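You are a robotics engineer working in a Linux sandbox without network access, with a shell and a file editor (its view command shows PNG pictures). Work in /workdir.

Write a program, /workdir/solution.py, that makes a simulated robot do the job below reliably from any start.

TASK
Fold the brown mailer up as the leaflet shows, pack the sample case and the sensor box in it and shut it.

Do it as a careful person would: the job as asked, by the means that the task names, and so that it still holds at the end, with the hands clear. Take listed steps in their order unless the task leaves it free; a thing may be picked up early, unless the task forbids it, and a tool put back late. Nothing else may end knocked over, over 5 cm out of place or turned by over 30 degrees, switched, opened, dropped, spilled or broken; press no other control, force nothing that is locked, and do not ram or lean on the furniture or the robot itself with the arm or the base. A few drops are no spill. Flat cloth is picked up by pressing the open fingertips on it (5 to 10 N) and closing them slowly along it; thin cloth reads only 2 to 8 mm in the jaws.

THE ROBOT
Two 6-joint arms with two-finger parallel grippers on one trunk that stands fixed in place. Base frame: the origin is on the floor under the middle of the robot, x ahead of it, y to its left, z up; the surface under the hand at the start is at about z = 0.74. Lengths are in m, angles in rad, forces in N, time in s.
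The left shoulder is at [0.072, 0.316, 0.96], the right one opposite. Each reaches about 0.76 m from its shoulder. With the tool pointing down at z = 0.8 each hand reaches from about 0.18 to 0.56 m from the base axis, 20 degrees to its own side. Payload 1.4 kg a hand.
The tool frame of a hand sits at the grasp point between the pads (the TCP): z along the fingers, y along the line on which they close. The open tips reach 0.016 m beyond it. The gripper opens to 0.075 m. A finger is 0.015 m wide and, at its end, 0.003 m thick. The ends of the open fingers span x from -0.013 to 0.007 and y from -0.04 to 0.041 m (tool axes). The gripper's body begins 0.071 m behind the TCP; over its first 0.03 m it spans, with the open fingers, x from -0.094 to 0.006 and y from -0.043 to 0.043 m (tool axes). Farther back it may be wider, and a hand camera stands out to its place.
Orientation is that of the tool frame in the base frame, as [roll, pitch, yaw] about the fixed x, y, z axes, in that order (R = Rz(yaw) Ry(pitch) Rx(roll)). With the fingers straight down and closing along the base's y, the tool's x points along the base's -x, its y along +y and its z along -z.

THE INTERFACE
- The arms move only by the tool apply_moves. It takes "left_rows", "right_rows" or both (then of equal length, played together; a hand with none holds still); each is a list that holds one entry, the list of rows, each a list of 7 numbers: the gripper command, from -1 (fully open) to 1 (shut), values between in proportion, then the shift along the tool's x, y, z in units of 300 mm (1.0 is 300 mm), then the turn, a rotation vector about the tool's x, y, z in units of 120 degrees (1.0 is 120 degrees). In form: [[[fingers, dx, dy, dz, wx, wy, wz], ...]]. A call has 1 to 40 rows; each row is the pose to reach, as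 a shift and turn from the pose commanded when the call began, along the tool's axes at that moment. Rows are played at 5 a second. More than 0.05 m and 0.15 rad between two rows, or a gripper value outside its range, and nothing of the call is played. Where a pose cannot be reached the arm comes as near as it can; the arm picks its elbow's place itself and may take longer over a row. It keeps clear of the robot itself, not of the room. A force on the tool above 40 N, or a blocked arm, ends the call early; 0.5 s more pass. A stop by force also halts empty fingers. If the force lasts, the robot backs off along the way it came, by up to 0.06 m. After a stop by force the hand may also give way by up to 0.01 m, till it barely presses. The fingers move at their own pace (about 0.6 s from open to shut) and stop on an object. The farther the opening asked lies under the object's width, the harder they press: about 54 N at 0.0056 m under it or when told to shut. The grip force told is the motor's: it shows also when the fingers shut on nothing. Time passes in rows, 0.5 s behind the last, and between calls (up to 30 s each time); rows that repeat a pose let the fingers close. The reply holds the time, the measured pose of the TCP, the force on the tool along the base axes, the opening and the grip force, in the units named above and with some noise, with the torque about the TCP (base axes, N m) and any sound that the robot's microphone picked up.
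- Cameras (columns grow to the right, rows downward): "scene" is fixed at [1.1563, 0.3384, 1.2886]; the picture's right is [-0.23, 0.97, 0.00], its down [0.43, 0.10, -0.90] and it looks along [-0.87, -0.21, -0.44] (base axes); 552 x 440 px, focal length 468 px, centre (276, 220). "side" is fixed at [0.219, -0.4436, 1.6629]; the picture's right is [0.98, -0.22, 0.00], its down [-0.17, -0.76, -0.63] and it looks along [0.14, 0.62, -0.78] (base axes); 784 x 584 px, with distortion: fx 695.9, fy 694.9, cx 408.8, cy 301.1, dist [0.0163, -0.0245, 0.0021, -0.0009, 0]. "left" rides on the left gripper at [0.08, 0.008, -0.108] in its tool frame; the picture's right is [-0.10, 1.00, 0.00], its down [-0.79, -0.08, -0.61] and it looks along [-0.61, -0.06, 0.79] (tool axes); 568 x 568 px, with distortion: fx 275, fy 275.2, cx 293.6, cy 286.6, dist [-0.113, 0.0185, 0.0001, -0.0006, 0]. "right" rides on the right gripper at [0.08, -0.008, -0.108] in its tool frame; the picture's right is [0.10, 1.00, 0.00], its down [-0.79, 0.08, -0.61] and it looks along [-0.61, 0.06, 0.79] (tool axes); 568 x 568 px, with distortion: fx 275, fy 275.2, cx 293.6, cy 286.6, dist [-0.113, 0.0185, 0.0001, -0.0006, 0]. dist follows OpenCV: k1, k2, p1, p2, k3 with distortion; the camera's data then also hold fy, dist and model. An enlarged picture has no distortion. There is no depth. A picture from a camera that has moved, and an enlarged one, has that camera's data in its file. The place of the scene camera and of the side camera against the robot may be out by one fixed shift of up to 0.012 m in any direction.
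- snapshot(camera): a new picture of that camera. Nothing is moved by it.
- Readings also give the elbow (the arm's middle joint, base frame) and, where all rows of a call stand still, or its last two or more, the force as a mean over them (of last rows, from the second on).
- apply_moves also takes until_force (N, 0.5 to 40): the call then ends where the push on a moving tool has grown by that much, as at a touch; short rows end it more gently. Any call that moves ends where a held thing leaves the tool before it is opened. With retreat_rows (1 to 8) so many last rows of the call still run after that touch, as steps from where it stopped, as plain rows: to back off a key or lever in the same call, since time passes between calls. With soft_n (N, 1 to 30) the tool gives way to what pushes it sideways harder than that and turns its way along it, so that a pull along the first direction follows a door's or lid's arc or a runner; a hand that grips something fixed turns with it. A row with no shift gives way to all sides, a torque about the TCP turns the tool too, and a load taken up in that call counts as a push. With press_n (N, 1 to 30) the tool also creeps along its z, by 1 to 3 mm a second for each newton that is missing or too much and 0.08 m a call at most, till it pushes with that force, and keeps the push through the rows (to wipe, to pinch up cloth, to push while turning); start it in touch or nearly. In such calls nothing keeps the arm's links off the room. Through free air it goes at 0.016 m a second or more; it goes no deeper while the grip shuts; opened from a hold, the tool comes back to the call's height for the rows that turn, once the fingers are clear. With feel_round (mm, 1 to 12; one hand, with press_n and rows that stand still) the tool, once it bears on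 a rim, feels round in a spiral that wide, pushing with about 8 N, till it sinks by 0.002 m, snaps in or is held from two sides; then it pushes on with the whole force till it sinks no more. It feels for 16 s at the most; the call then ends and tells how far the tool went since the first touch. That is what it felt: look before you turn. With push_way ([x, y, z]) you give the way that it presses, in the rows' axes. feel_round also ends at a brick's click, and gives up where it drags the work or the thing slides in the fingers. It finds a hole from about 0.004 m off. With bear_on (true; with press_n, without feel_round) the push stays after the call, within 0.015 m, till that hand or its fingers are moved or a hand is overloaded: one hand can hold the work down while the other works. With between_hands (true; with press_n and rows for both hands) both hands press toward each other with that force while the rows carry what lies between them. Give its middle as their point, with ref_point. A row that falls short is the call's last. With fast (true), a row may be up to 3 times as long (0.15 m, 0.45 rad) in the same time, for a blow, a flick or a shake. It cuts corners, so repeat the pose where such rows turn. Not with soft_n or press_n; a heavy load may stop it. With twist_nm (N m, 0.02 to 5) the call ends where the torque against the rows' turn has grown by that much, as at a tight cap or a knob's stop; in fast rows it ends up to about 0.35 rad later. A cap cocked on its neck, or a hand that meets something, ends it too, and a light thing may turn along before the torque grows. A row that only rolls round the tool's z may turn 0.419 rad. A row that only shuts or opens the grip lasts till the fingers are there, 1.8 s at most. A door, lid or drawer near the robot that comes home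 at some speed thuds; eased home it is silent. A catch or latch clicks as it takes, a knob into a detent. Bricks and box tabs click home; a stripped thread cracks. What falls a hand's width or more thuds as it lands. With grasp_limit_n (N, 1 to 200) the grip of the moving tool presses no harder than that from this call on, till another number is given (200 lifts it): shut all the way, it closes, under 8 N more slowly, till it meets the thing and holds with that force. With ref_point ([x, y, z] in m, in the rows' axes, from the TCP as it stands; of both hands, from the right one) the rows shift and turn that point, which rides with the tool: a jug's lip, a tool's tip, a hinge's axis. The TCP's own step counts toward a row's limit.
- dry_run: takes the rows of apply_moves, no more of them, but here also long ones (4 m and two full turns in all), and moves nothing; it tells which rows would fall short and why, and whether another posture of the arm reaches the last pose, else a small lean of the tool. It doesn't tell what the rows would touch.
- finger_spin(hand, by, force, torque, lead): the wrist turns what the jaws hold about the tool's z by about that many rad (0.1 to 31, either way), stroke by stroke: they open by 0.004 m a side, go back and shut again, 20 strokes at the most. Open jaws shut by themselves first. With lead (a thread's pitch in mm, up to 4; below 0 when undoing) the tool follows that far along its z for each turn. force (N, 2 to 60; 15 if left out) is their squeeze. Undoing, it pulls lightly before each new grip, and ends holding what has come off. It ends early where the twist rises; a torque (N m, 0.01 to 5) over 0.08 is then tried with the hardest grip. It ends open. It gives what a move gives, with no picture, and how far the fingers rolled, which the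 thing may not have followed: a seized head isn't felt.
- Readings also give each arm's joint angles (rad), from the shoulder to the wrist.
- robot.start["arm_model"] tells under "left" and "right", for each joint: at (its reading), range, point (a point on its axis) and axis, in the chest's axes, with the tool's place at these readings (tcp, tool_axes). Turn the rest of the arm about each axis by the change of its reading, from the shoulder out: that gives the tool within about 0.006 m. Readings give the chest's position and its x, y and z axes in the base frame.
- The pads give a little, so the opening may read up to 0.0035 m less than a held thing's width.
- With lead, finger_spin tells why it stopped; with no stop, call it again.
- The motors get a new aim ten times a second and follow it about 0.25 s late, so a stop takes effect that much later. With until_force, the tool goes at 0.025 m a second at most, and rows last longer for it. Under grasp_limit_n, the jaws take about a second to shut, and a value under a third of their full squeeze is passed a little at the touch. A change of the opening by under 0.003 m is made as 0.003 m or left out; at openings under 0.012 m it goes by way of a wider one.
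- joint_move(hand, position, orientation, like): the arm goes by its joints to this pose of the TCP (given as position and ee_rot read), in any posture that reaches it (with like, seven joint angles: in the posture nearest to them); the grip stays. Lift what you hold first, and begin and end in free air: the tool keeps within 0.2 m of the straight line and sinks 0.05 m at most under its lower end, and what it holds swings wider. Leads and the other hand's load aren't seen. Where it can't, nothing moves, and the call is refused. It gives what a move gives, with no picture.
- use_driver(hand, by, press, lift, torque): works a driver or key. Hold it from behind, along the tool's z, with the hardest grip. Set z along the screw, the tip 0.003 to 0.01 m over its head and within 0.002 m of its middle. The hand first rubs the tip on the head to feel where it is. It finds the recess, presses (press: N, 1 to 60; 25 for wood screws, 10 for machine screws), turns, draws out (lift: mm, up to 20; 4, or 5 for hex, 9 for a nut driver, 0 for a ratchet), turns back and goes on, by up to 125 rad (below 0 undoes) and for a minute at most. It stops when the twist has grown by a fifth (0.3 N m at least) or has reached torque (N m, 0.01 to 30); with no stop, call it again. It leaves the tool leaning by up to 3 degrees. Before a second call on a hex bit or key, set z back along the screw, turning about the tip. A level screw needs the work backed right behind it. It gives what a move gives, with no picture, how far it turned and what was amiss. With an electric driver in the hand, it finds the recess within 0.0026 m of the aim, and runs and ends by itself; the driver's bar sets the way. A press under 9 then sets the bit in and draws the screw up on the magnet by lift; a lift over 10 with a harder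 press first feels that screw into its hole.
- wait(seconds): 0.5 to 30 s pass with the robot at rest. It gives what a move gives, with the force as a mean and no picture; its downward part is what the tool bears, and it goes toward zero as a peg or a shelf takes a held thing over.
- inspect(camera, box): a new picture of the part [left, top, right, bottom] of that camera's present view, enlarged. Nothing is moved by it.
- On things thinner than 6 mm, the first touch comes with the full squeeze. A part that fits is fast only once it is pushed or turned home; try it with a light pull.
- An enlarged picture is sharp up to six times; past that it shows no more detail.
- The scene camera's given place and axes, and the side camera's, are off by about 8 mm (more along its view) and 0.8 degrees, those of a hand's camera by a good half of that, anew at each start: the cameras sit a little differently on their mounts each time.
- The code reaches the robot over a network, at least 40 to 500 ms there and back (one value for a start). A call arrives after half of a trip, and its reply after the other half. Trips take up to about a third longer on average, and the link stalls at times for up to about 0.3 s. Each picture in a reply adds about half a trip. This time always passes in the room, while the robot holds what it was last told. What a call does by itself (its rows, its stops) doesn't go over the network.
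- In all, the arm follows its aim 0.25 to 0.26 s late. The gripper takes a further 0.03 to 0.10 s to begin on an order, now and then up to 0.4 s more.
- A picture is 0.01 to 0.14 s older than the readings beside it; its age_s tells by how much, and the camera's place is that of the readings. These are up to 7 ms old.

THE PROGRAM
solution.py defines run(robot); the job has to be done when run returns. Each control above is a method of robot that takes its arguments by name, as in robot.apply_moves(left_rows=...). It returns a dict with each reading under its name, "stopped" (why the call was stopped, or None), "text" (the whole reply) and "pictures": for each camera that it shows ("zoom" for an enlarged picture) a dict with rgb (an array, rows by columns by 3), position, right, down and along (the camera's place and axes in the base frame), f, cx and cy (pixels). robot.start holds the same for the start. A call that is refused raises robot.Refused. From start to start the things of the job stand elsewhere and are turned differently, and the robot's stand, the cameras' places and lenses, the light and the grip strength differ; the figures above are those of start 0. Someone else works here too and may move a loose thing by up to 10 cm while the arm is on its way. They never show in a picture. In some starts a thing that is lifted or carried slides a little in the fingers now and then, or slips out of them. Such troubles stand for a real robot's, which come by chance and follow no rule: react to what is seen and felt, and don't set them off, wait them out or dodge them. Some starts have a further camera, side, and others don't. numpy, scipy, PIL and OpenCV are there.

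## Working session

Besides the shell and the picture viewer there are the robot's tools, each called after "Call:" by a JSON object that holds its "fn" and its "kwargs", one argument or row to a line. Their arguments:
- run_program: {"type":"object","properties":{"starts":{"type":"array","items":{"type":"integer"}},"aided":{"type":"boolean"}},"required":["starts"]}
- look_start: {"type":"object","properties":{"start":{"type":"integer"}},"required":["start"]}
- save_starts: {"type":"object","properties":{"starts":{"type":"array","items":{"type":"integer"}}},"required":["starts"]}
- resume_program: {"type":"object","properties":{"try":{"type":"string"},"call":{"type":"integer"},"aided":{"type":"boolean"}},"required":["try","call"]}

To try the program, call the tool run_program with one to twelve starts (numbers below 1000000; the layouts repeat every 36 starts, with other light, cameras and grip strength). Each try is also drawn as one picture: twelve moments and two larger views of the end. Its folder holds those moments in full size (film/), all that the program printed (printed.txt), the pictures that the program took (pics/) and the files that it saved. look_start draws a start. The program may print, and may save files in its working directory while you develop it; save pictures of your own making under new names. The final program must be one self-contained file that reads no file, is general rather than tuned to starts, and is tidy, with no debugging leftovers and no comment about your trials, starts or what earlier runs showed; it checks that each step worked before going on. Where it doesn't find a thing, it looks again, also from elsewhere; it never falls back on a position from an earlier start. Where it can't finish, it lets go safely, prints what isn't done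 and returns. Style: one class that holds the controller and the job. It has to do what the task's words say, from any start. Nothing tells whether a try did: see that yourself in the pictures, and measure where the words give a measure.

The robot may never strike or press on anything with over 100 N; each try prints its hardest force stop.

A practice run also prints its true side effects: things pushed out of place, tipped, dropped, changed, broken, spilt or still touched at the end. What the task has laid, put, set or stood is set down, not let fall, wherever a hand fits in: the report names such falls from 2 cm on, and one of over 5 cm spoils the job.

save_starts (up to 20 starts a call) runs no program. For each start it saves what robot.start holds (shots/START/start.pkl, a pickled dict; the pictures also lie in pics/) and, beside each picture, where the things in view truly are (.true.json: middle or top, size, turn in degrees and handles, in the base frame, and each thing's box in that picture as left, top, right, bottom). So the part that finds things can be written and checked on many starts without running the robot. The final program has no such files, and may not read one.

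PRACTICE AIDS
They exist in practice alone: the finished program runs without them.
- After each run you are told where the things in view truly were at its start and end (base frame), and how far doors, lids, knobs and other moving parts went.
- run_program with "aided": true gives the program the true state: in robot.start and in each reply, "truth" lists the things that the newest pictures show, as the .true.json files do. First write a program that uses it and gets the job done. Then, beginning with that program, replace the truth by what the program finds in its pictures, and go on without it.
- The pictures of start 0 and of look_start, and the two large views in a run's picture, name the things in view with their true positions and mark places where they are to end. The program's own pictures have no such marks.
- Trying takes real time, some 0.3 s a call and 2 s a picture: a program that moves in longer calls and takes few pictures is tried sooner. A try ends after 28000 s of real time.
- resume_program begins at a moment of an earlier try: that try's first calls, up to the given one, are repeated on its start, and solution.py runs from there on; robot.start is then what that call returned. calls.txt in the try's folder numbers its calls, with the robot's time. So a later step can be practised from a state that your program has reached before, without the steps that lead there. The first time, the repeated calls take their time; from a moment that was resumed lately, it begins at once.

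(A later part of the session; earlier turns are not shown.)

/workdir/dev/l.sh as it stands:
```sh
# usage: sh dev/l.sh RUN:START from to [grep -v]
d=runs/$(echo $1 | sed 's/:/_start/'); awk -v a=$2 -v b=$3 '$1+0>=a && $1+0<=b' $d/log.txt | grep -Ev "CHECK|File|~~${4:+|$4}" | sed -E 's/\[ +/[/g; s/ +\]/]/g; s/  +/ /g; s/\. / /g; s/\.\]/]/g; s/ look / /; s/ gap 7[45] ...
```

View /workdir/runs/160_start125/film.png

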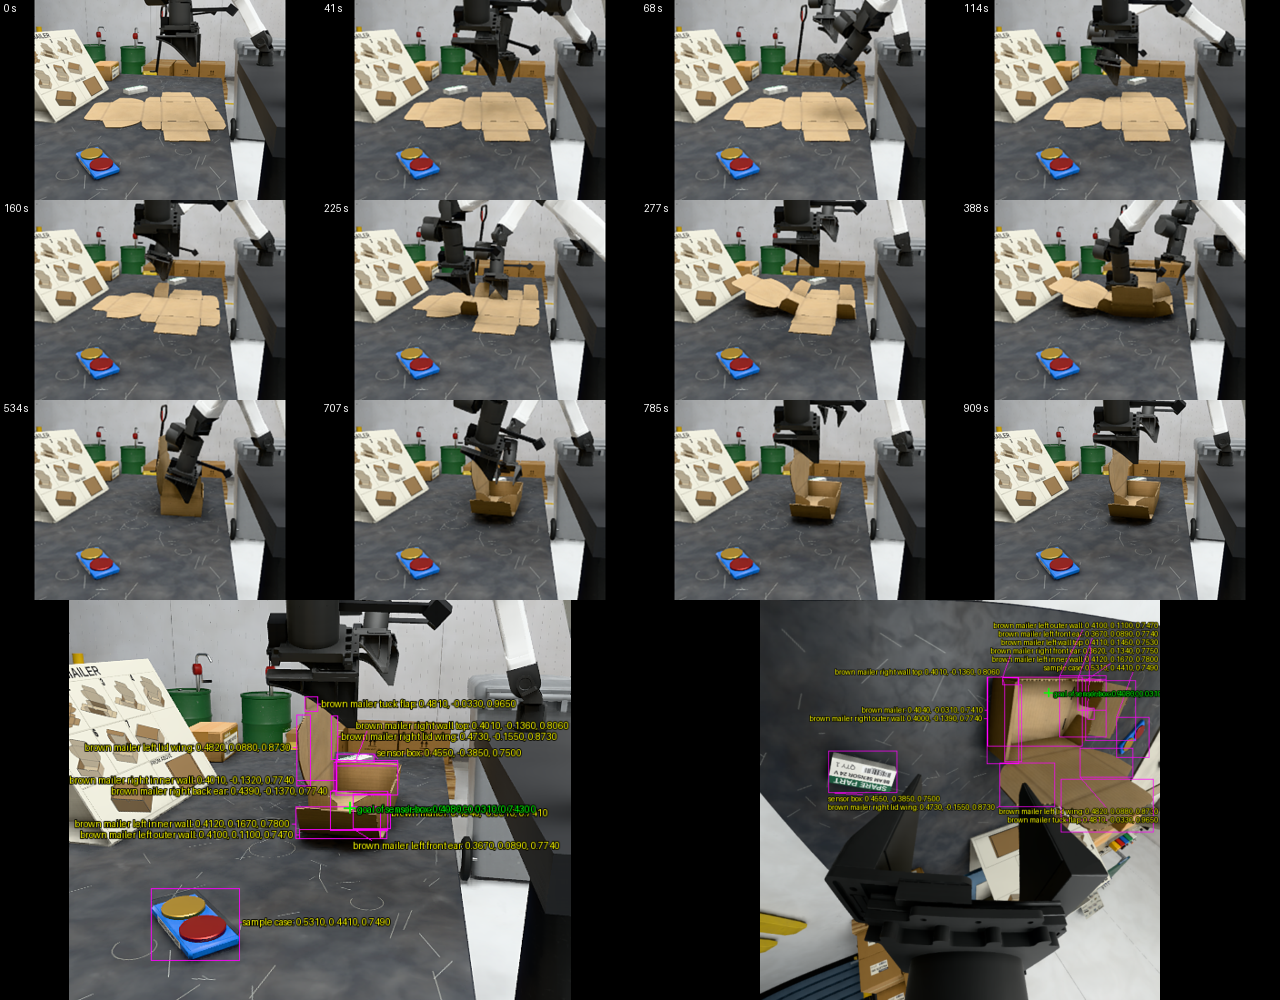

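```bash
cd /workdir && for f in runs/1[3-6][0-9]_*/log.txt; do grep -H -A1 "out of reach, appr" $f | sed -E 's#runs/##; s#/log.txt[:-]# #; s/approached as far as the arm can//; s/the arm would meet//; s/  +/ /g' | cut -c1-170; done | grep -v '^--' | head -70
```

```text
131_start125 461 > left hand out of reach, : row 3 (row 3: the other arm; short by 0.019 m and 0.035 rad)
131_start125 461 TIGHT ['left'] {'arms': -7}
131_start125 497 > right hand out of reach, : row 2 (row 2: the robot's body; short by 0.005 m and 0.017 rad)
131_start125 498 34 r err [ -2.2 -13.8 -11.4] gap 9.3 rfe:90 ro:90 rr:80 ri:101 lfe:79 lo:36 lr:2
131_start125 641 > right hand out of reach, : row 9 (row 9: the other arm; short by 0.007 m and 0.0 rad)
131_start125 641 ANEW right [ 7.6 -0.4 -4.4]
134_start142 72 > right hand out of reach, : row 7 (row 7: the robot's body; short by 0.008 m and 0.017 rad)
134_start142 72 set r err [ 9.7 2.3 15.7] gap 75.0 rbe:18
134_start142 274 > left hand out of reach, : row 3 (row 3: the other arm; short by 0.004 m and 0.017 rad)
134_start142 274 TIGHT ['left'] {'arms': 8}
134_start178 72 > right hand out of reach, : row 7 (row 7: the robot's body; short by 0.009 m and 0.017 rad)
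134_start178 72 set r err [ 9.4 0.8 16.5] gap 75.0 rbe:18
134_start178 109 > right hand out of reach, : row 6 (row 6: the robot's body; short by 0.003 m and 0.0 rad)
134_start178 109 set r err [13.1 2.3 11.6] gap 75.0 rr:-0 ri:-0
142_start180 452 > right hand out of reach, : row 2 (row 2: the robot's body; short by 0.009 m and 0.0 rad)
142_start180 454 VIA left [33, 27, 47, 27, 37, 12, 33, 25]
142_start207 524 > left hand out of reach, : row 3 (row 3: the robot's body; short by 0.006 m and 0.0 rad)
142_start207 524 VIA left [33, 14, 33, 16, 44, 4, 33, 9]
142_start207 608 > left hand out of reach, : row 3 (row 3: the robot's body; short by 0.009 m and 0.0 rad)
142_start207 609 TIGHT ['left'] {'body': 6}
143_start207 524 > left hand out of reach, : row 3 (row 3: the robot's body; short by 0.006 m and 0.0 rad)
143_start207 524 VIA left [33, 14, 33, 16, 44, 4, 33, 9]
160_start125 207 > left hand out of reach, : row 3 (row 3: the other arm; short by 0.019 m and 0.052 rad)
160_start125 207 TIGHT ['left'] {'arms': -7, 'limit': 9}
160_start157 254 > right hand out of reach, : row 3 (row 3: the robot's body; short by 0.017 m and 0.07 rad)
160_start157 254 ridge r err [-2.4 -5.2 -0.3] gap 51.6 rfe:90 ro:90 rr:92 ri:28 lo:35
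160_start157 291 > right hand out of reach, : row 1 (row 1: the robot's body; short by 0.01 m and 0.035 rad)
160_start157 291 ridge r err [-2. -3.9 0.5] gap 51.0 ro:83 ri:75 lfe:78 lo:25
```

```bash
cd /workdir && W=140 sh dev/l.sh 160:157 246 345 "grip|^[0-9]+ \[" 
```

```text
246 r 0.84 d[-3.2 15.4 0.2] box[359.8 -10.1 -94.6] e[1.8 -1.1 0.4] front=85(0.9) back=90(1.0) rfe=83(0.7) rbe=89(0.4) lbe=89(0.8) lo=48!35(-
246 WALLS 85.13 90.08 0
246 == latch 1
248 r 0.88 d[1.4 -0.9 -0.1] box[359.9 -8.7 -94.5] e[1.9 0.3 0.5] lo=48!35(-)
251 upright r err [9.5 -3.7 -5.8] gap 50.8 rfe:90 ro:90 rr:16 ri:22 lo:35
252 level r err [-1 -5 -1.7] gap 51.2 rfe:90 ro:90 rr:70 ri:23 lo:35
253 TIGHT ['right'] {'body': -4}
254 > right hand out of reach, approached as far as the arm can: row 3 (row 3: the arm would meet the robot's body; short by 0.017 m and 0.0
254 ridge r err [-2.4 -5.2 -0.3] gap 51.6 rfe:90 ro:90 rr:92 ri:28 lo:35
255 past r err [-10.1 1.6 11.2] gap 35.8 rfe:90 ro:90 rr:88 ri:23 lfe:82 lo:35
256 deep r err [-12 2.1 14.4] gap 38.8 rfe:90 ro:90 rr:98 ri:35 lfe:81 lo:35
270 24 r err [-1.2 5.1 12.4] gap 14.6 box[360 -7 -95] rfe:90 ro:89 rr:83 ri:85 lfe:80 lo:35
270 TIGHT ['right'] {'body': 7}
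271 34 r err [-1.1 5.8 2.8] gap 16.6 rfe:90 ro:89 rr:82 ri:85 lfe:80 lo:35
275 ANEW right [-3.6 -2.1 15.2]
278 seat r err [-16.3 -6.1 4] gap 64.4 rfe:106 ro:66 rr:42 ri:75 lfe:78 lo:30
281 r 0.83 d[0.3 -0.5 0.1] box[360.3 -8.6 -94.5] e[-0.7 -1.6 0.5] rfe=90(-) ro=55(-) rr=51(0.9) ri=53(0.9) lfe=85!79(0.2) lo=48!32(0.5)
282 r 0.80 d[0.2 -0.4 0] box[360.6 -8.5 -94.5] e[-0.4 -1.5 0.5] rr=47!52(1.0) lfe=86!79(0.2) lo=52!32(0.5)
282 WALLS 83.44 90.84 0
284 r 0.86 d[1.9 6.8 0.1] box[357.1 -6.8 -96.1] e[-0.9 -0.8 0.9] rr=45!52(0.9) ri=58!52(0.9) lfe=86!78(0.5) lo=51!26(0.4)
284 WALLS 86.44 90.82 1.85
286 r 0.83 d[0.6 -0.4 -0] box[358.1 -6.3 -96.2] e[0.1 -0.3 0.8] rr=51(1.0) ri=53(0.8) lfe=86!78(-) lo=50!26(-)
288 upright r err [10.1 -0.1 -6.4] box[358 -6 -97] ro:75 lfe:78 lo:26
289 level r err [1.9 -3.6 -3.8] gap 56.2 ro:81 rr:54 ri:58 lfe:78 lo:26
289 TIGHT ['right'] {'body': 5}
290 TIGHT ['right'] {'body': -12}
291 > right hand out of reach, approached as far as the arm can: row 1 (row 1: the arm would meet the robot's body; short by 0.01 m and 0.03
291 ridge r err [-2 -3.9 0.5] gap 51.0 ro:83 ri:75 lfe:78 lo:25
291 TIGHT ['right'] {'body': 7}
292 > stopped in row 4 (right hand): the held thing left the tool; the commanded pose is now the measured one
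293 past r err [-9.5 -2.4 -4.1] gap 36.1 box[356 -5 -97] ro:86 rr:66 ri:73 lfe:78 lbe:85 lo:34
294 deep r err [-0 -5.9 -6.1] gap 39.2 ro:89 rr:82 ri:80 lfe:78 lbe:85 lo:34
296 TIGHT ['right'] {'body': 7}
297 > heard: click, click
297 24 r err [2.6 -5.9 -8.9] gap 9.1 ro:90 rr:80 ri:100 lfe:78 lbe:84 lo:34
301 ANEW right [2 -2.4 -3.9]
304 seat r err [-0.6 -5.9 -1.3] gap 63.8 ro:90 rr:91 ri:90 lfe:78 lbe:84 lo:33
307 r 0.62 d[-0.2 0.5 -0.1] box[357.5 -6.5 -96.2] e[0.5 -1.5 0.8] lid=-3(-) ro=91(-) rr=90(0.7) ri=90(-) lfe=86!78(0.4) lbe=88!84(0.2) lo=50
310 seat r err [-0.9 -8.5 -0.9] gap 63.8 lfe:77 lbe:84 lo:32
313 == latch -1
315 l 0.76 d[0.3 -0.6 0.4] box[357.4 -6.2 -96.4] e[0.4 -1.2 0.6] front=89(0.8) rr=94(0.5) ri=86(0.9) lo=33(0.9)
318 upright l err [-13.5 -0.5 -11.6] gap 50.3 lfe:90 lo:90 lr:12
319 level l err [0.1 -7.5 -7.4] gap 50.8 lfe:90 lo:90 lr:80 li:20
321 ridge l err [2.1 -14.7 -7.3] gap 51.8 lfe:90 lo:90 lr:99 li:23
322 past l err [11.4 -10.6 -10.6] gap 36.2 lfe:90 lo:89 lr:98 li:40
323 deep l err [4.2 -13.5 -14.1] gap 39.4 lfe:90 lo:89 lr:98 li:62
326 24 l err [-2.3 -14.3 -17.3] gap 9.0 lfe:90 lo:90 lr:79 li:102
327 > heard: click, click
327 34 l err [-4 -17.5 -26.1] gap 9.1 lfe:90 lo:90 lr:82 li:98
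333 seat l err [-0.9 -15.3 -5.8] gap 63.7 lfe:90 lo:90 lr:94 li:86
336 l 0.87 d[0.4 -1 0.3] box[358.3 -6.1 -96.4] e[1.3 -1.1 0.6] lid=-0(-) lfe=90(-) lo=90(-) lr=90!93(0.9) li=90(-)
338 == pack
341 l 0.00 d[-0.3 0.2 0.9] box[358.3 -6.2 -96.4] e[1.3 -2.2 0.6] lr=94(-) li=86(-) sampl[432.6 451.8 270.2](0.9)e[-3.4 -0.2 0.2]
343 grasp l err [-7.7 -4.3 -2] gap 56.8
```

```bash
cd /workdir && W=150 sh dev/l.sh 160:157 212 246; grep -n "tray_x\|wall_x\|lid_x\|flat_x" src/*.py | head -20; for d in runs/1[3-6][0-9]_*; do grep -m1 -B1 "WALLS" $d/log.txt 2>/dev/null | head -1 | grep -o "box\[[^]]*\]" ; done | tr '\n' ' '
```

```text
212 r 0.85 d[0.9 0.2 -0.1] box[397.4 4.5 -89.4] e[-0.6 -0.5 -0.4]
215 swept r err [0.6 -10.3 -3.9] front:34
216 swept r err [-0.9 -0.8 1.5] front:64 ro:50 lo:49
217 pinch r err [1.5 7.7 4.8] gap 2.5 box[405 5 -86] front:63 ro:46 lo:44
218 up r err [-2.6 9.5 6.8] gap 2.5 front:90 rfe:87 ro:46 lfe:86 lo:44
222 hauled r err [-2.7 15.9 8.4] gap 2.5 box[383 -3 -90] front:92 rfe:88 ro:46 lfe:88 lo:44
226 hauled r err [-0.8 -1.2 7.1] gap 2.6 box[367 -6 -91] front:92 rfe:88 ro:46 lfe:88 lo:44
228 l 0.83 d[-7.8 -2.2 -0.2] box[366.8 -7.6 -90.2] e[-0.2 -1.6 0.8] front=93(0.8) rfe=84!88(-) ro=53!46(-) lfe=86(-) lo=47(0.8)
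228 TIGHT ['left'] {'limit': 9}
230 over l err [-1.1 -3 -2.5] gap 68.2 rfe:88 ro:46 lo:37
234 press l err [1.6 -3.7 1.5] gap 67.6 rfe:88 ro:46 lo:34
238 r 0.83 d[1.1 1.6 0.1] box[365.5 -6.5 -90.2] e[-1.5 -0.5 0.8] rfe=90(0.8) ro=48(0.8) lo=48!34(1.0)
240 pinch r err [-0.6 -6.3 -10.5] gap 2.2 rbe:75 lo:34
241 top r err [7.6 -3 -5.3] gap 2.2 box[359 -9 -94] rbe:89 lbe:87 lo:35
242 both l err [0.6 -6 -2.8] gap 68.2 rfe:86 rbe:88 lbe:90 lo:35
246 r 0.84 d[-3.2 15.4 0.2] box[359.8 -10.1 -94.6] e[1.8 -1.1 0.4] front=85(0.9) back=90(1.0) rfe=83(0.7) rbe=89(0.4) lbe=89(0.8) lo=48!35(-)
246 WALLS 85.13 90.08 0
246 == latch 1
src/d_job.py:247:        swept = np.vstack([carried(T, outline)[:, :2] for T in self.slide_plan((self.flat_x, 0, -90))]
src/d_job.py:294:    def flat_x(self):
src/d_job.py:306:    def wall_x(self):
src/d_job.py:308:        return max(390 + self.standoff, self.flat_x)
src/d_job.py:311:    def tray_x(self):
src/d_job.py:316:    def lid_x(self):
src/e_fold.py:255:        goal = np.array([self.flat_x, 0, -90])
src/e_fold.py:257:            if self.lies_at(self.flat_x, slack):
src/e_walls.py:111:        self.haul({RIGHT: [pinch(97)] * 2}, self.toward(self.tray_x, 2), step=8)
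src/e_walls.py:278:                if not self.lies_at(self.wall_x, 10):
src/e_walls.py:280:                self.crease_wall('back', 63, self.wall_x)
src/e_walls.py:281:                self.crease_wall('front', 42, self.wall_x)
src/e_walls.py:282:            elif not self.lies_at(self.wall_x, 2):
src/e_walls.py:283:                self.crease_wall('back', 88, self.wall_x)
src/f_pack.py:133:        self.place_tray(self.tray_x + 5)
src/g_shut.py:50:        self.haul({s: [self.by_wing(s, *stop) for stop in stops[s]] for s in SIDES}, self.toward(self.lid_x, 9), step=8)
src/g_shut.py:159:            self.place_tray(self.tray_x + 15 if min(map(self.value, WINGS)) < 75 else self.lid_x - 5)
box[364.6 -14.1 -91.6] box[362.3 -10.2 -92.4] box[366.8  -9.6 -91.4] box[364.2 -10.5 -90.9] box[370.3 -10.8 -91.8] box[365.2 -12.5 -91.3] box[363.   -8.3 -91.2] box[370.6  -4.6 -90. ] box[364.6 -10.6 -90.9] box[367.7  -6.3 -90.6] box[365.9  -8.7 -90.9] box[369.9  -9.5 -90. ] box[363.6 -12.7 -92.1] box[363.2 -11.6 -91.8] box[362.4 -11.6 -92.8] box[366.6  -5.6 -91. ] box[363.  -10.5 -91.7] box[364.3  -7.2 -91. ] box[372.2  -8.2 -91.9] box[365.7  -8.1 -90.2] box[363.1  -6.5 -91.8] box[365.1  -8.8 -91.2] box[364.5  -8.5 -91. ] box[363.   -8.  -91.4] box[362.  -11.3 -92.3] box[367.4  -9.6 -90.3] box[364.8  -8.2 -90.3] box[385.3 -12.  -89.9] box[359.8 -10.1 -94.6] box[364.5  -7.8 -91. ] box[363.7  -8.6 -91.3] box[370.4 -10.3 -91.7] box[365.2  -7.9 -91.5] box[370.   -8.3 -91.8] 
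```

```bash
cd /workdir && W=150 sh dev/l.sh 160:157 440 730 "^[0-9]+ \[|TIGHT" | awk 'NR<=95'
```

```text
442 sample case [356.3 -25.9 84.8] 0.93
448 nudged l err [5.8 11.9 12.4] gap 0.0
451 l 0.82 d[0.6 -0.6 0] box[363.5 -4.9 -97.5] e[4.5 1.1 0.5] sampl[338.4 -27 -98.3](0.3)e[-13.6 8 -3.3]
460 VIA left [29, 14, 28, 16, 11, 0]
469 sample case [353.5 -32.7 84.1] 0.9
477 nudged l err [3.7 11.9 12.1] gap 0.0
480 l 0.86 d[0.3 0.8 0.1] box[361.3 -4.4 -97.6] e[2.3 1.6 0.4] sampl[351.6 -34.8 -95.2](0.7)e[1.6 6.2 0.8]
480 MISHAP the sample case does not come to lie in its place ['f', 'pack', 'stow']
502 r 0.87 d[1 -0.2 0.2] box[359.2 -4.7 -97.9] e[0.2 1.3 0.1]
502 l 0.92 d[-1.3 -0.5 0.2] box[359.3 -5.5 -97.9] e[0.3 0.5 0.1]
502 l 0.87 d[-0.2 0.2 0.2] box[359.2 -5.6 -97.9] e[0.2 0.4 0.1]
502 == pack
511 nudged l err [2.8 12.2 12.3] gap 0.0 box[360 -7 -98]
514 l 0.88 d[0 -1.8 0] box[360 -5.7 -97.9] e[-0 1.3 0.1] sampl[343.2 -35.5 -97.6](0.8)e[-0.8 6.5 0.4]
522 nudged l err [5.1 11 12.5] gap 0.0 box[373 -20 -98]
525 l 0.83 d[-10.9 -15.4 0] box[373.4 -18.3 -97.8] e[0.4 1.7 0.2] sampl[337.7 -39.2 -99.5](0.5)e[-8.3 8.8 -5.5]
543 sample case [344.7 -48.1 86] 0.88
543 sample case [-28.3 -56.2] [95.2 7.6]
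546 r 0.00 d[0 0 0.2] box[373.4 -18.3 -97.8] e[0.4 1.7 0.2]
548 grasp r err [0.7 -2.9 -3.3] gap 44.2
555 down r err [-0.3 1.5 -1] gap 44.2
559 r 0.79 d[-1.4 0.4 0.2] box[373 -19.5 -97.9] e[0 0.5 0.1] sampl[341.5 -48.5 87.5](0.8)e[0.5 -0.5 0.5] senso[408 -34.5 -96.7](0.9)e[0 0.5 0.3]
559 sensor box [-40.4 13.2] [60.5 60.3]
559 case [-29.4 -60.7] [95.3 6.2]
559 VIA right [33, 30, 31, 18, 31, 3, 33, 23]
567 drawn l err [1.1 1.1 0.6] gap 0.0 box[381 -22 -96]
570 l 0.75 d[-1.9 -6.6 -0] box[380.7 -20.2 -95.4] e[-0.3 1.8 0.6] sampl[348.1 -55.9 -98.3](0.2)e[-18.9 2.1 -7.3] senso[412.6 -32.8 -92.9](0.6)e[-6.4 2
579 VIA left [28, 10, 30, 11, 10, 0]
588 sample case [367.6 -57.4 89.4] 0.87
588 case [-23.8 -42.6] [100.4 23.3]
588 case [-23.8 -42.6] [100.4 23.3]
588 == crease_flap
591 r 0.77 d[0.7 -1.8 -0] box[382.1 -20.2 -95] e[1.1 1.8 1]
593 pinch r err [1 0.1 -1] gap 2.0
594 top r err [0.6 -1.4 -2.9] gap 2.0 flap:91
598 r 0.84 d[-0.6 15.1 0.4] box[382 -20.5 -94.8] e[3 0.5 0.2] flap=38(0.8)
598 == fold_wings
601 r 0.83 d[1.1 -2.1 -0.1] box[382.6 -20.3 -94.3] e[3.6 0.7 0.7]
602 l 0.87 d[-2.5 1.5 -0.3] box[381.6 -21.9 -94.3] e[2.6 -0.9 0.7] flap=41(-)
604 pinch r err [-0.1 -1.7 -2.1] gap 2.2 box[377 -23 -94]
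604 pinch l err [-1.2 -3.5 -15.8] gap 2.0
605 folded r err [2 -1.4 -2.4] gap 2.0 box[415 0 -89] rw:95 lw:93
606 lowered r err [-1.6 0.7 2.6] gap 2.0 box[410 0 -87] rw:97 lw:89
608 == lower_lid
611 r 0.76 d[4 5.2 0.3] box[407.7 3.9 -86.6] e[-1.3 3.9 0.4] lid=32(0.8) rw=84(0.5) lw=90(-)
613 on r err [3.5 -0.9 1] gap 0.0 flap:62
617 down r err [3.8 -2.7 -2] gap 0.0 lid:60 flap:57 rw:88
619 r 0.69 d[-1 -1.1 0.2] box[408.5 3.3 -86.3] e[-0.5 3.3 -0.3] lid=40(0.8) flap=45(0.6)
619 == tuck
619 VIA left [26, 4, 22, 3, 10, 0]
626 backed l err [-3.6 4 -4.7] gap 0.0
627 r 0.68 d[0 -0.1 0.2] box[408.3 3.6 -86.1] e[-0.7 3.6 -0.1]
629 on r err [2.4 -1 -2.2] gap 51.7 flap:50
630 half r err [0.6 -6 1.6] gap 51.8 lid:47 flap:87 rw:88
631 full r err [0.1 -3.3 0.6] gap 52.0 lid:52 flap:122 rw:88
634 bent r err [0.6 0.6 -1.9] gap 51.8 lid:52 flap:127 rw:88
638 in r err [-1.1 4.7 1.3] gap 52.3 lid:69 flap:126 rw:89
640 pressed r err [-0.1 14.4 7.5] box[408 0 -86] lid:79 flap:99 rw:89
648 r 0.90 d[-7.3 -10.8 0.1] box[395.6 -0.2 -81.3] e[-2.4 0.8 0.7] lid=81(1.0) flap=87(0.9) rw=85!89(-)
649 l 0.95 d[-0.6 -0.7 -0.1] box[396.2 -0.7 -81.3] e[-1.8 0.3 0.7] flap=92(0.9) rw=85!89(-)
649 MISHAP the lid is not shut ['shut']
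669 l 0.93 d[1.4 1.2 -0.1] box[396.2 0.2 -81.1] e[-1.8 1.2 0.9] rw=84!89(-) lw=87(-)
669 r 0.87 d[-0.4 0.7 0.1] box[395.8 -0.2 -81.2] e[-2.2 0.8 0.8] lid=82!78(0.8) rw=83!89(-)
669 r 0.87 d[-0.4 0.1 0.2] box[395.9 -0.5 -81.3] e[-2.1 0.5 0.7] lid=82!78(0.9) flap=92!99(1.0) rw=82!89(-)
671 pressed r err [3.3 -6.9 13.1] gap 0.0 box[398 -1 -82] lid:79 flap:99 rw:89
676 r 0.91 d[0 -0.9 0] box[396.5 -0.3 -81.3] e[-1.5 0.7 0.7] flap=87(0.9) rw=80!89(-)
677 l 0.95 d[-0.3 0.3 -0] box[396.5 -0.6 -81.2] e[-1.5 0.4 0.8] flap=92(0.9) rw=80!89(-) lw=86!89(-)
677 MISHAP the lid is not shut ['shut']
697 l 0.93 d[0.9 1.7 -0.1] box[396.2 -0.4 -81.1] e[-1.8 0.6 0.9] flap=96(1.0) rw=79!89(-) lw=84!89(-)
697 r 0.87 d[-0.7 0.2 0] box[396.2 -1 -81.1] e[-1.8 0 0.9] rw=78!89(-) lw=84!89(-)
697 r 0.86 d[0.1 0.3 0.1] box[396.1 -0.9 -81.3] e[-1.9 0.1 0.7] rw=73!89(0.6) lw=84!89(-)
699 > stopped in row 14 (right hand): the force on the tool passed its limit at 40 N (the readings are from after the stop); the commanded pose is now
699 STOP of 15 r last [39.1 34.6 110.6 30.3 67.1 -57.6] read [38.6 28.7 106.7 28.2 62.1 -57.3] off [59.6 39.8 29.3]
699 STOPPED False True [3.8 -9 -1.5] [-2.3 -4.5 -6.1]
699 MISHAP a hand met something: stopped in row 14 (right hand): the force on the tool passed its limit at 40 N (the readings are from after the stop)
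721 l 0.98 d[-1.8 -0.1 0.1] box[398.2 -1.5 -80.5] e[-0.8 -0.5 0.5] lid=93(1.0) rr=94!89(1.0) ri=85!91(-) rw=74!88(-) lw=84!89(-)
721 r 0.91 d[0.4 -0.9 0.1] box[398.6 -1 -80.3] e[-0.4 -0 0.7] rr=94!89(-) ri=85!91(-) rw=76!88(0.6) lw=84!89(-)
721 r 0.90 d[1.4 0 0.1] box[398.3 0.1 -80.3] e[-0.7 1.1 0.7] rr=94!89(0.7) ri=85!91(-) rw=77!88(0.7) lw=84!89(-)
723 pressed r err [5.6 -10.1 -2.9] gap 0.0 flap:88 rr:89 ri:91 rw:88 lw:89
728 r 0.94 d[-0.5 -1 0.1] box[397.9 -0.2 -80] e[-1.1 0.8 1] flap=90(-) rr=94!89(0.6) ri=85!91(-) rw=74!88(-) lw=84!89(-)
729 l 0.97 d[-0.1 -1.8 -0] box[398.9 -0.1 -80.1] e[-0.1 0.9 0.9] rr=94!89(1.0) ri=85!91(0.9) rw=74!88(-) lw=84!89(-)
```

```bash
cd /workdir && cat src/f_pack.py && sed -n 140,320p src/d_job.py; W=150 sh dev/l.sh 160:157 341 442 "^[0-9]+ \[|TIGHT"
```

```text
    # ------------------------------------------------------------ packing

    def place_tray(self, x):
        """If the folded mailer has been shifted, take it between the two hands and slide it back."""
        def beside(s, off):
            return self.at((s * (111 + off), -15, 22), lean(camera, s * tilt), 0)

        for _ in range(4):
            if self.lies_at(x, 4):
                return
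            poses = self.toward(x, 8)
            for count, tilt, camera in itertools.product((8, 5, 3), (30, 15, 45), (-Y, Y)):
                ways = {s: [beside(s, 35), *self.along([beside(s, 0), beside(s, 35)], 2 * [poses[count - 1]])]
                        for s in SIDES}
                if self.spare(ways) > 12:
                    break
            else:
                raise RuntimeError('the mailer is out of reach')
            self.approach({s: self.shifted(beside(s, 35), 30 * Z) for s in SIDES})
            self.move({s: [beside(s, 30)] for s in SIDES}, hold=0)
            self.move({s: [beside(s, 0)] for s in SIDES}, {s: -4 * s * X for s in SIDES}, step=5, late=True, hold=2)
            before = self.box
            self.haul({s: [beside(s, 0)] * count for s in SIDES}, poses[:count], step=8)
            self.peek(RIGHT,'slid')
            self.move({s: [beside(s, 35)] for s in SIDES}, dict.fromkeys(SIDES, NO_PUSH))
            self.move({s: [self.by(s, back=50)] for s in SIDES}, hold=0)
            for item in ITEMS:
                T = np.linalg.inv(before) @ planar(*self.value(item))
                if (abs(T[:2, 3]) < (108, 66)).all():
                    self.believe(item, (*flat(self.box @ T), CARD), (5, 5, 4, 0.01))
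            for s in SIDES:
                self.retire(s)
                self.sight(s)
        raise RuntimeError('the mailer does not come into place')

    def spans(self, item):
        """The least and the greatest x and y of an item in the mailer's frame."""
        corners = footprint(item, np.linalg.inv(self.box) @ planar(*self.value(item)))
        return corners.min(0), corners.max(0)

    def put(self, item, x, y, spread):
        """Take an item to lie square on the mailer's floor, its middle at x, y."""
        self.believe(item, (*flat(self.box @ planar(x, y, 0)), CARD), (*spread, 0.01))

    def inside(self, item):
        low, high = self.spans(item)
        return (low > (-103, -68)).all() and (high < (103, 68)).all()

    def check_tray(self, s):
        """Look into the mailer from above, and find again any item that should be there and isn't seen."""
        items = [item for item in ITEMS if self.inside(item)]
        self.travel(s, self.at((25 * s, -35, 105), lean(s * X, 5 * s, -18), OPEN))
        self.doubt('mailer', NUDGED / 2)
        for item in items:
            self.doubt(item, (3, 3, 3, 0))
        seen = self.sight(s)
        for item in items:
            if (seen[item] or 0) < 0.5:
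                self.find_item(item)

    def lay(self, item, front, tilt, middle):
        """Lay an item in the mailer with its front edge first, the hand leaning clear of the lid."""
        self.pick(item, upright=True)
        self.lift(30)
        s, _, hold = self.load
        if hold[2, 2] > -0.999:
            return self.park()
        turned = planar(0, ITEMS[item][1] / 2, 0 if s * hold[0, 0] > 0 else 180) @ hold
        x = np.clip(middle + (item == 'sensor box') * 6 * s - turned[0, 3], -14, 14)

        def tilted(z, ahead=0, aside=0):
            return self.box @ pose(about(X, tilt), (x + aside * s, front - ahead, CARD + z)) @ turned

        self.carry(*self.swing(s, self.aim(s), tilted(30, front + 45, 250)))
        self.carry(tilted(88, front + 45, 225), tilted(88, front + 30), tilted(60, 6), tilted(24))
        self.settle(s, (1, 1, 0))
        self.carry(tilted(1), step=4, push=-Z)
        self.rep(s,'down')
        self.unload(ITEMS[item][1] + 6)
        self.put(item, x, front + ITEMS[item][1] / 2, (4, 4, 3))
        self.go(s, self.by(s, (0, -8, 46)), self.by(s, (0, -25, 100)), step=10, hold=0)
        self.check_tray(s)

    def nudge(self, s, item, back):
        """Push an item in the mailer toward the front wall, till its far edge is at y = back."""
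        (left, _), (right, now) = self.spans(item)

        def behind(y, z):
            return self.at((np.clip((left + right) / 2, -25, 25), y, z), lean(s * X, 8 * s, -18), 0)

        self.go(s, behind(now - 10, 90), behind(now + 5, 50), behind(now + 13, 25), step=15)
        self.settle(s, (1, 1, 0))
        self.go(s, behind(now + 13, 11), behind(back + 7, 11), step=4, hold=2)
        self.settle(s, (0, 1, 0))
        self.rep(s,'nudged')
        self.put(item, (left + right) / 2, back - ITEMS[item][1] / 2, (3, 5, 4))
        self.go(s, behind(back + 12, 40), behind(back - 10, 100), hold=0)
        self.check_tray(s)

    def draw_back(self, item):
        """Drag an item in the mailer away from the front wall, with the shut fingertips pressed on its top."""
        (left, front), (right, back) = self.spans(item)

        def above(y, z):
            return self.at(((left + right) / 2, (front + back) / 2 + y, CARD + ITEMS[item][2] + z), lean(-X, 0, -12), 0)

        self.retire(RIGHT)
        self.travel(LEFT, above(-20, 90))
        self.go(LEFT, above(0, 40), above(5, 14), step=15)
        self.settle(LEFT, (1, 1, 0))
        self.go(LEFT, above(5, 4), step=4, push=-3 * Z, hold=2)
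        self.go(LEFT, above(20, 4), step=3, push=(0, 1.5, -3), hold=2)
        self.rep(LEFT,'drawn')
        self.put(item, (left + right) / 2, (front + back) / 2 + 10, (3, 7, 4))
        self.go(LEFT, above(15, 40), above(-10, 90), push=NO_PUSH, hold=0)
        self.doubt('mailer', NUDGED)
        self.check_tray(LEFT)

    def stow(self, item, front, tilt, middle=0, back=68):
        for _ in range(6):
            if not self.inside(item):
                self.lay(item, front, tilt, middle)
            elif self.spans(item)[1][1] > back + 6:
                self.nudge(LEFT, item, back)
            else:
                self.note(item,*self.spans(item))
                return
        raise RuntimeError(f'the {item} does not come to lie in its place')

    def pack(self):
        """The sample case goes in front and the sensor box behind it, both clear of where the flaps will go."""
        self.place_tray(self.tray_x + 5)
        if not self.inside('sensor box') or not self.inside('sample case'):
            self.retire(RIGHT)
            self.stow('sample case', -25, 10, back=3)
            self.retire(LEFT)
            self.stow('sensor box', 15.5, 20, np.mean(self.spans('sample case'), 0)[0])
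        for _ in range(3):
            self.note('case',*self.spans('sample case'))
            if self.spans('sample case')[0][1] < -53:
                self.draw_back('sample case')
        if not all(map(self.inside, ITEMS)):
            raise RuntimeError('the things are not both in the mailer')
                return None
            if all(self.reachable(s, pose(p=z * Z) @ place @ hold, OPEN, 18) for z in (0, 45)):
                return s, hold
        return None

    def still_there(self, s, item):
        """Look at an item from close by; if it has been moved, find it again."""
        before = self.value(item)
        self.doubt(item, (5, 5, 4, 0))
        if (self.look(s)[item] or 0) > 0.6:
            return np.linalg.norm(self.value(item) - before) < 12
        place, score = self.search(item, [self.shoot(s)], before[:3], (130, 130, 180))
        self.note(item,'near',place,score)
        self.believe(item, (*place, 0), (6, 6, 6, 0.01)) if score > 0.55 else self.find_item(item)
        return False

    def rake(self, item):
        """Draw an item that lies too far off nearer, with the shut fingertips pressed on its top."""
        def room(pull):
            corners = footprint(item, pose(p=pull) @ planar(*place))
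            return min(20, from_things(np.c_[corners, np.zeros((6, 2))], placed(self.scene))[:len(PANELS)].min())

        def raking(tilt, roll):
            R = lean(about(Z, roll) @ home, *tilt * home[:2])
            return [(pose(R, top + shift - R @ TIP), 0) for shift in (40 * Z, 0, pull)]

        place = self.value(item)
        top = np.r_[place[:2], ITEMS[item][2] + 4]
        s = min(SIDES, key=lambda t: np.linalg.norm(SHOULDER[t] - top))
        home = unit((SHOULDER[s] - top) * (1, 1, 0))
        pull = max((100 * about(Z, turn) @ home for turn in (0, 20, -20, 40, -40)), key=room)
        ways = itertools.starmap(raking, itertools.product((25, 35, 45, 55, 65), (90, -90)))
        way = self.choose(ways, lambda way: {s: way})
        if way is None:
            raise RuntimeError(f'the {item} is out of reach')
        self.travel(s, way[0])
        if self.still_there(s, item):
            shift = pose(p=(self.value(item) - place)[:3] * (1, 1, 0))
            self.bear_down(s, (shift @ way[1][0], 0), 4)
            self.go(s, (shift @ way[2][0], 0), step=7)
            self.rep(s,'raked')
            self.ease_off(s)
            self.believe(item, self.value(item) + np.r_[pull, 0], (10, 10, 10, 0.01))
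            self.still_there(s, item)

    def pick(self, item, upright=False):
        """Grasp an item; the load is then the hand, the item and the tool's pose in the item's frame."""
        for _ in range(6):
            way = self.grasp(item, upright) or self.grasp(item)
            if way is None:
                self.rake(item)
                continue
            s, hold = way
            if self.headroom(-s, *self.by(-s)) < 60:
                self.retire(-s)
            self.travel(s, (pose(p=45 * Z) @ planar(*self.value(item)) @ hold, OPEN))
            if self.still_there(s, item) and self.reachable(s, planar(*self.value(item)) @ hold, OPEN, 9):
                T = planar(*self.value(item)) @ hold
                self.go(s, (pose(p=28 * Z) @ T, OPEN), (T, OPEN), step=7, hold=2)
                self.grip(s, 0, hold=6, grasp_limit_n=12)
                self.rep(s,'grasp')
                if self.holds(s, item):
                    self.load = s, item, hold
                    return self.forget(item)
                self.grip(s, OPEN, grasp_limit_n=200)
                self.go(s, self.by(s, (0, 0, 45)))
        raise RuntimeError('cannot grasp the ' + item)

    def holds(self, s, item):
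        return abs(self.read_gap(s) - ITEMS[item][1]) < 6

    def carry(self, *way, **options):
        s, item, _ = self.load
        self.go(s, *[(T, 0) for T in way], **options)
        if not self.holds(s, item):
            self.unload(OPEN)
            self.go(s, self.by(s, (0, 0, 60)))
            self.retire(s)
            self.find_item(item)
            raise RuntimeError(f'the {item} slipped out')

    def lift(self, height):
        """Bring the load straight up or down to a height above the table."""
        s, _, hold = self.load
        self.carry(pose(p=(height - (self.aim(s) @ np.linalg.inv(hold))[2, 3]) * Z) @ self.aim(s), step=10)

    def unload(self, gap):
        self.grip(self.load[0], gap, hold=4, push=NO_PUSH, grasp_limit_n=200)
        self.load = None

    def slide_plan(self, goal):
        """Poses of the blank on its way to a goal; a long turn is made where the table has most room."""
        now = self.value('mailer')
        turn = wrapped(goal[2] - now[2])
        start, end = (carried(planar(*place), PIVOT)[:2] for place in (now, goal))
        stops = [np.r_[start, now[2]], np.r_[end, now[2] + turn]]
        if abs(turn) > 35:
            middle = min(end[0], self.depth - 295), end[1]
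            first = min(np.linalg.norm(middle - start) / 5, abs(turn) - 30) * np.sign(turn)
            stops[1:1] = np.r_[middle, now[2] + first], np.r_[middle, now[2] + turn - 25 * np.sign(turn)]
        path = [stops[0], *[p for a, b in zip(stops[:-1], stops[1:])
                            for p in np.linspace(a, b, int(abs((b - a) / (25, 25, 7)).max()) + 2)[1:]]]
        return [planar(*place) @ pose(p=-PIVOT) for place in path]

    def spare_place(self, item):
        """A function that tells how far a place for an item is from the mailer's way and from the table's edge."""
        outline = np.vstack([OUTLINE, grid((-200, 200), (-95, 95), [0])])
        swept = np.vstack([carried(T, outline)[:, :2] for T in self.slide_plan((self.flat_x, 0, -90))]
                          + [grid(range(260, 500, 20), (-265, 265))])

        def spare(place):
            corners = footprint(item, planar(*place))
            return np.linalg.norm(swept[:, None] - corners, axis=2).min(), sample(self.table, table_cell(corners)).min()

        return spare

    def swing(self, s, start, end):
        """Tool poses from one to another, turning the way that the wrist allows, without a dip."""
        way = [forward(s, q)[0] for q in np.linspace(inverse(s, start), inverse(s, end), 7)]
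        return [pose(T[:3, :3], p) for T, p in zip(way, np.linspace(start[:3, 3], end[:3, 3], 7))]

    def park(self):
        """Set the lifted load down out of the mailer's way, where it can be taken with an upright hand."""
        s, item, hold = self.load
        here = self.aim(s)
        up = pose(p=(here @ np.linalg.inv(hold))[2, 3] * Z)
        places = grid(range(240, 600, 20), -s * np.arange(240, 560, 15), range(0, 360, 30))
        room = np.array([*map(self.spare_place(item), places)])
        far = np.linalg.norm(places[:, :2] - SHOULDER[s][:2], axis=1)
        merit = np.minimum(np.minimum(room[:, 0], 3 * room[:, 1] - 30), 65) - np.maximum(far - 420, 0) / 2
        turned = abs(wrapped(places[:, 2] - flat(here @ np.linalg.inv(hold))[2]))
        merit -= np.linalg.norm(places[:, :2] - here[:2, 3], axis=1) / 40 + turned / 30
        for place in places[np.argsort(-merit)]:
            T = planar(*place) @ hold
            if self.reachable(s, T, 50) and all(self.reachable(s, P, 50) for P in self.swing(s, here, up @ T)[2::2]):
                break
        self.note('park',place)
        self.carry(*self.swing(s, here, up @ T))
        self.carry(pose(p=-Z) @ T, step=5)
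        self.unload(OPEN)
        self.believe(item, (*place, 0), (6, 6, 6, 0.01))
        self.go(s, self.by(s, (0, 0, 60)))
        if (self.look(s)[item] or 0) < 0.5:
            self.find_item(item)
        self.retire(s)

    def clear_away(self):
        for least, item in itertools.product((35, 15), ITEMS):
            if self.spare_place(item)(self.value(item))[0] < least or not self.grasp(item, upright=True):
                self.pick(item)
                self.lift(30)
                self.park()

    @property
    def flat_x(self):
        """How far from the robot the flat blank is worked on: its lid must stay short of what stands behind."""
        return max(np.clip(self.depth - 332, 325, 390), self.depth - 440)

    @property
    def standoff(self):
        """How much farther off the mailer must lie because the right hand reads nearer to the robot than it is."""
        T = pose(lean(-Y, -25, -15), (280, -80, 35))
        true, read = (from_body(RIGHT, balls(RIGHT, posture(RIGHT, T), OPEN)) for posture in (inverse, self.readings))
        return np.clip(true - read + self.caution - 12, 0, 30)

    @property
    def wall_x(self):
        """How far from the robot the front wall is raised."""
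        return max(390 + self.standoff, self.flat_x)

    @property
    def tray_x(self):
        """How far from the robot the side walls are rolled: the floor must lie wholly on the table."""
        return max(365 + self.standoff, self.depth - 464)

    @property
    def lid_x(self):
        """How far from the robot the lid is shut."""
        return 410 + self.standoff


341 l 0.00 d[-0.3 0.2 0.9] box[358.3 -6.2 -96.4] e[1.3 -2.2 0.6] lr=94(-) li=86(-) sampl[432.6 451.8 270.2](0.9)e[-3.4 -0.2 0.2]
343 grasp l err [-7.7 -4.3 -2] gap 56.8
351 down l err [1.4 -4.7 -6.8] gap 56.4
355 l 0.86 d[1 -0.5 0.4] box[359.3 -5.9 -96.5] e[2.3 -1.9 0.5] sampl[355.7 -1.9 -94.3](0.9)e[0.7 -2.9 1.7]
363 nudged l err [4.7 13 11.9] gap 0.0
366 l 0.82 d[-0.8 -0.3 0.2] box[359.4 -6.6 -96.7] e[2.4 -2.6 0.3] sampl[335.1 -6.7 -98.8](0.3)e[-16.9 -0.7 -3.8]
375 VIA left [31, 17, 31, 20, 13, 0]
384 sample case [353 -7.9 84.2] 0.96
392 nudged l err [5.2 12.3 11.6] gap 0.0
395 l 0.77 d[1.1 -1.2 0] box[361.8 -5.2 -96.4] e[4.8 -1.2 0.6] sampl[326.5 -10.7 -97.6](0.1)e[-28.5 6.3 -2.6]
404 VIA left [30, 15, 30, 19, 12, 0]
413 sample case [357.2 -18.2 84.7] 0.96
421 nudged l err [3.9 11.9 11.7] gap 0.0 box[358 -5 -98]
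424 l 0.84 d[-0.1 -0.8 0.1] box[363.1 -5.6 -97.3] e[5.1 -0.6 0.7] sampl[325.7 -24.3 -96](0.4)e[-28.3 1.7 -2]
433 VIA left [30, 14, 28, 17, 11, 0]
442 sample case [356.3 -25.9 84.8] 0.93
```

```bash
cd /workdir && for d in runs/1[2-6][0-9]_*; do grep -H "nudged" $d/log.txt 2>/dev/null | sed -E 's#runs/##; s#/log.txt:# #; s/\[ +/[/; s/  +/ /g' | cut -d']' -f1; done | awk '{z=$NF; n++; if (z+0>4) {print; m++}} END {print n, m}'; grep -h " case \[" runs/1[2-6][0-9]_*/log.txt | grep -v sample | awk '{gsub(/[][]/," "); print $3,$5}' | sort -k2 -n | awk '{a=a" "$1"/"$2} END {print a}' | fold -w 200 | tail -8; sed -n 356,366p runs/160_start157/calls.txt
```

```text
121_start48 310 nudged l err [-0.7 10.7 4.2
121_start48 323 nudged l err [2.4 8.6 4.8
121_start48 330 nudged l err [1.5 8. 4.5
122_start97 317 nudged l err [0.4 6.8 4.2
128_start122 329 nudged l err [1.5 0.8 4.4
131_start129 329 nudged l err [0.6 -1. 4.2
131_start136 329 nudged l err [-1.6 1.1 4.1
134_start147 333 nudged l err [-3.1 1.1 5.2
135_start150 322 nudged l err [0.3 0.3 4.1
135_start151 322 nudged l err [4.1 0.8 5.3
135_start157 331 nudged l err [1. -0.8 4.4
135_start158 314 nudged l err [0.4 1. 4.4
137_start1104 326 nudged l err [0.3 -0.4 4.2
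142_start183 408 nudged l err [-1.8 0.3 5.3
150_start217 304 nudged l err [-0.6 1.1 4.1
150_start224 345 nudged l err [-0.6 -0.2 4.5
150_start226 311 nudged l err [1. -0.9 4.3
150_start240 318 nudged l err [2.2 -0.1 4.5
150_start250 309 nudged l err [-0.9 0.1 5.4
160_start1068 329 nudged l err [2.3 -0.7 4.4
160_start157 363 nudged l err [4.7 13. 11.9
160_start157 392 nudged l err [5.2 12.3 11.6
160_start157 421 nudged l err [3.9 11.9 11.7
160_start157 448 nudged l err [5.8 11.9 12.4
160_start157 477 nudged l err [3.7 11.9 12.1
160_start157 511 nudged l err [2.8 12.2 12.3
160_start157 522 nudged l err [5.1 11. 12.5
139 27
56.5/63.7 -57.9/63.8 -57.9/63.8 -57.9/63.8 -57.3/63.9 -57.8/64. -56.8/64.1 -57.8/64.1 -57.8/64.1 -57.1/64.2 -57.1/64.2 -56.7/64.3 -56.7/64.3 -56.1/64.4 -57.2/64.6 -57.2/64.6 -56.6/64.7 -56.4/64.8 -56.
4/64.8 -56.4/64.8 -55.6/64.9 -55.6/64.9 -56.8/65.4 -56.8/65.4 -56.9/65.4 -56.9/65.4 -56.8/65.6 -56.8/65.6 -56.1/65.7 -56.1/65.7 -55.5/65.8 -55.5/65.8 -54.1/65.9 -54.1/65.9 -55.9/65.9 -55.9/65.9 -56.2/
65.9 -56.2/65.9 -57.6/65.9 -57.6/65.9 -55.6/66. -55.6/66. -55.5/66.1 -54.9/66.2 -56./66.2 -56./66.2 -54.6/66.5 -54.7/66.5 -54.7/66.5 -54.9/66.5 -54.9/66.5 -55.1/66.6 -55.1/66.6 -55.4/66.6 -55.4/66.6 -
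55.9/66.6 -55.9/66.6 -56.1/66.8 -55.8/66.9 -55.8/66.9 -58.1/67. -58.1/67. -54.4/67.2 -54.8/67.2 -54.8/67.2 -56.2/67.2 -56.2/67.2 -53.7/67.3 -53.7/67.3 -53.7/67.3 -53.8/67.5 -53.2/67.6 -53.2/67.6 -57.2
/67.6 -57.2/67.6 -52.9/67.9 -52.9/67.9 -52.9/67.9 -53.3/67.9 -53.3/67.9 -52.3/68. -52.3/68. -52.3/68. -53.4/68. -53.4/68. -54.2/68.2 -54.2/68.2 -53.7/68.3 -53.7/68.3 -53.7/68.3 -53.7/68.3 -54.4/68.4 -
53.3/68.7 -53.3/68.7 -52.4/68.8 -52.4/68.8 -52.7/69.1 -52.9/69.1 -52.9/69.1 -52./69.7 -52./69.7 -51.1/69.8 -51.1/69.8 -50.9/70.4 -50.9/70.4 -52.6/70.4 -52.6/70.4 -50.4/72. -50.4/72. -50.5/72.5 -50.5/7
2.5 -49.2/72.8 -49.2/72.8 -48.2/73. -48.2/73. -48.3/73.7 -46.4/74.2 -45.4/75.7 -45.4/75.7 -45.4/75.7 -44.8/76.1 -44.8/76.1 -44.8/76.1 -45.7/76.1 -45.7/76.1 -43.2/77.9 -43.7/78.6 -43.7/78.6 -42.6/79. -
42.6/79. -29.4/95.3 -23.8/100.4 -23.8/100.4
356 746.6 s apply_moves
357 747.9 s apply_moves
358 749.1 s apply_moves
359 750.3 s apply_moves
360 753.8 s apply_moves
361 755.1 s apply_moves
362 756.4 s apply_moves
363 757.6 s apply_moves
364 759.5 s apply_moves
365 760.5 s apply_moves
366 760.7 s snapshot
```

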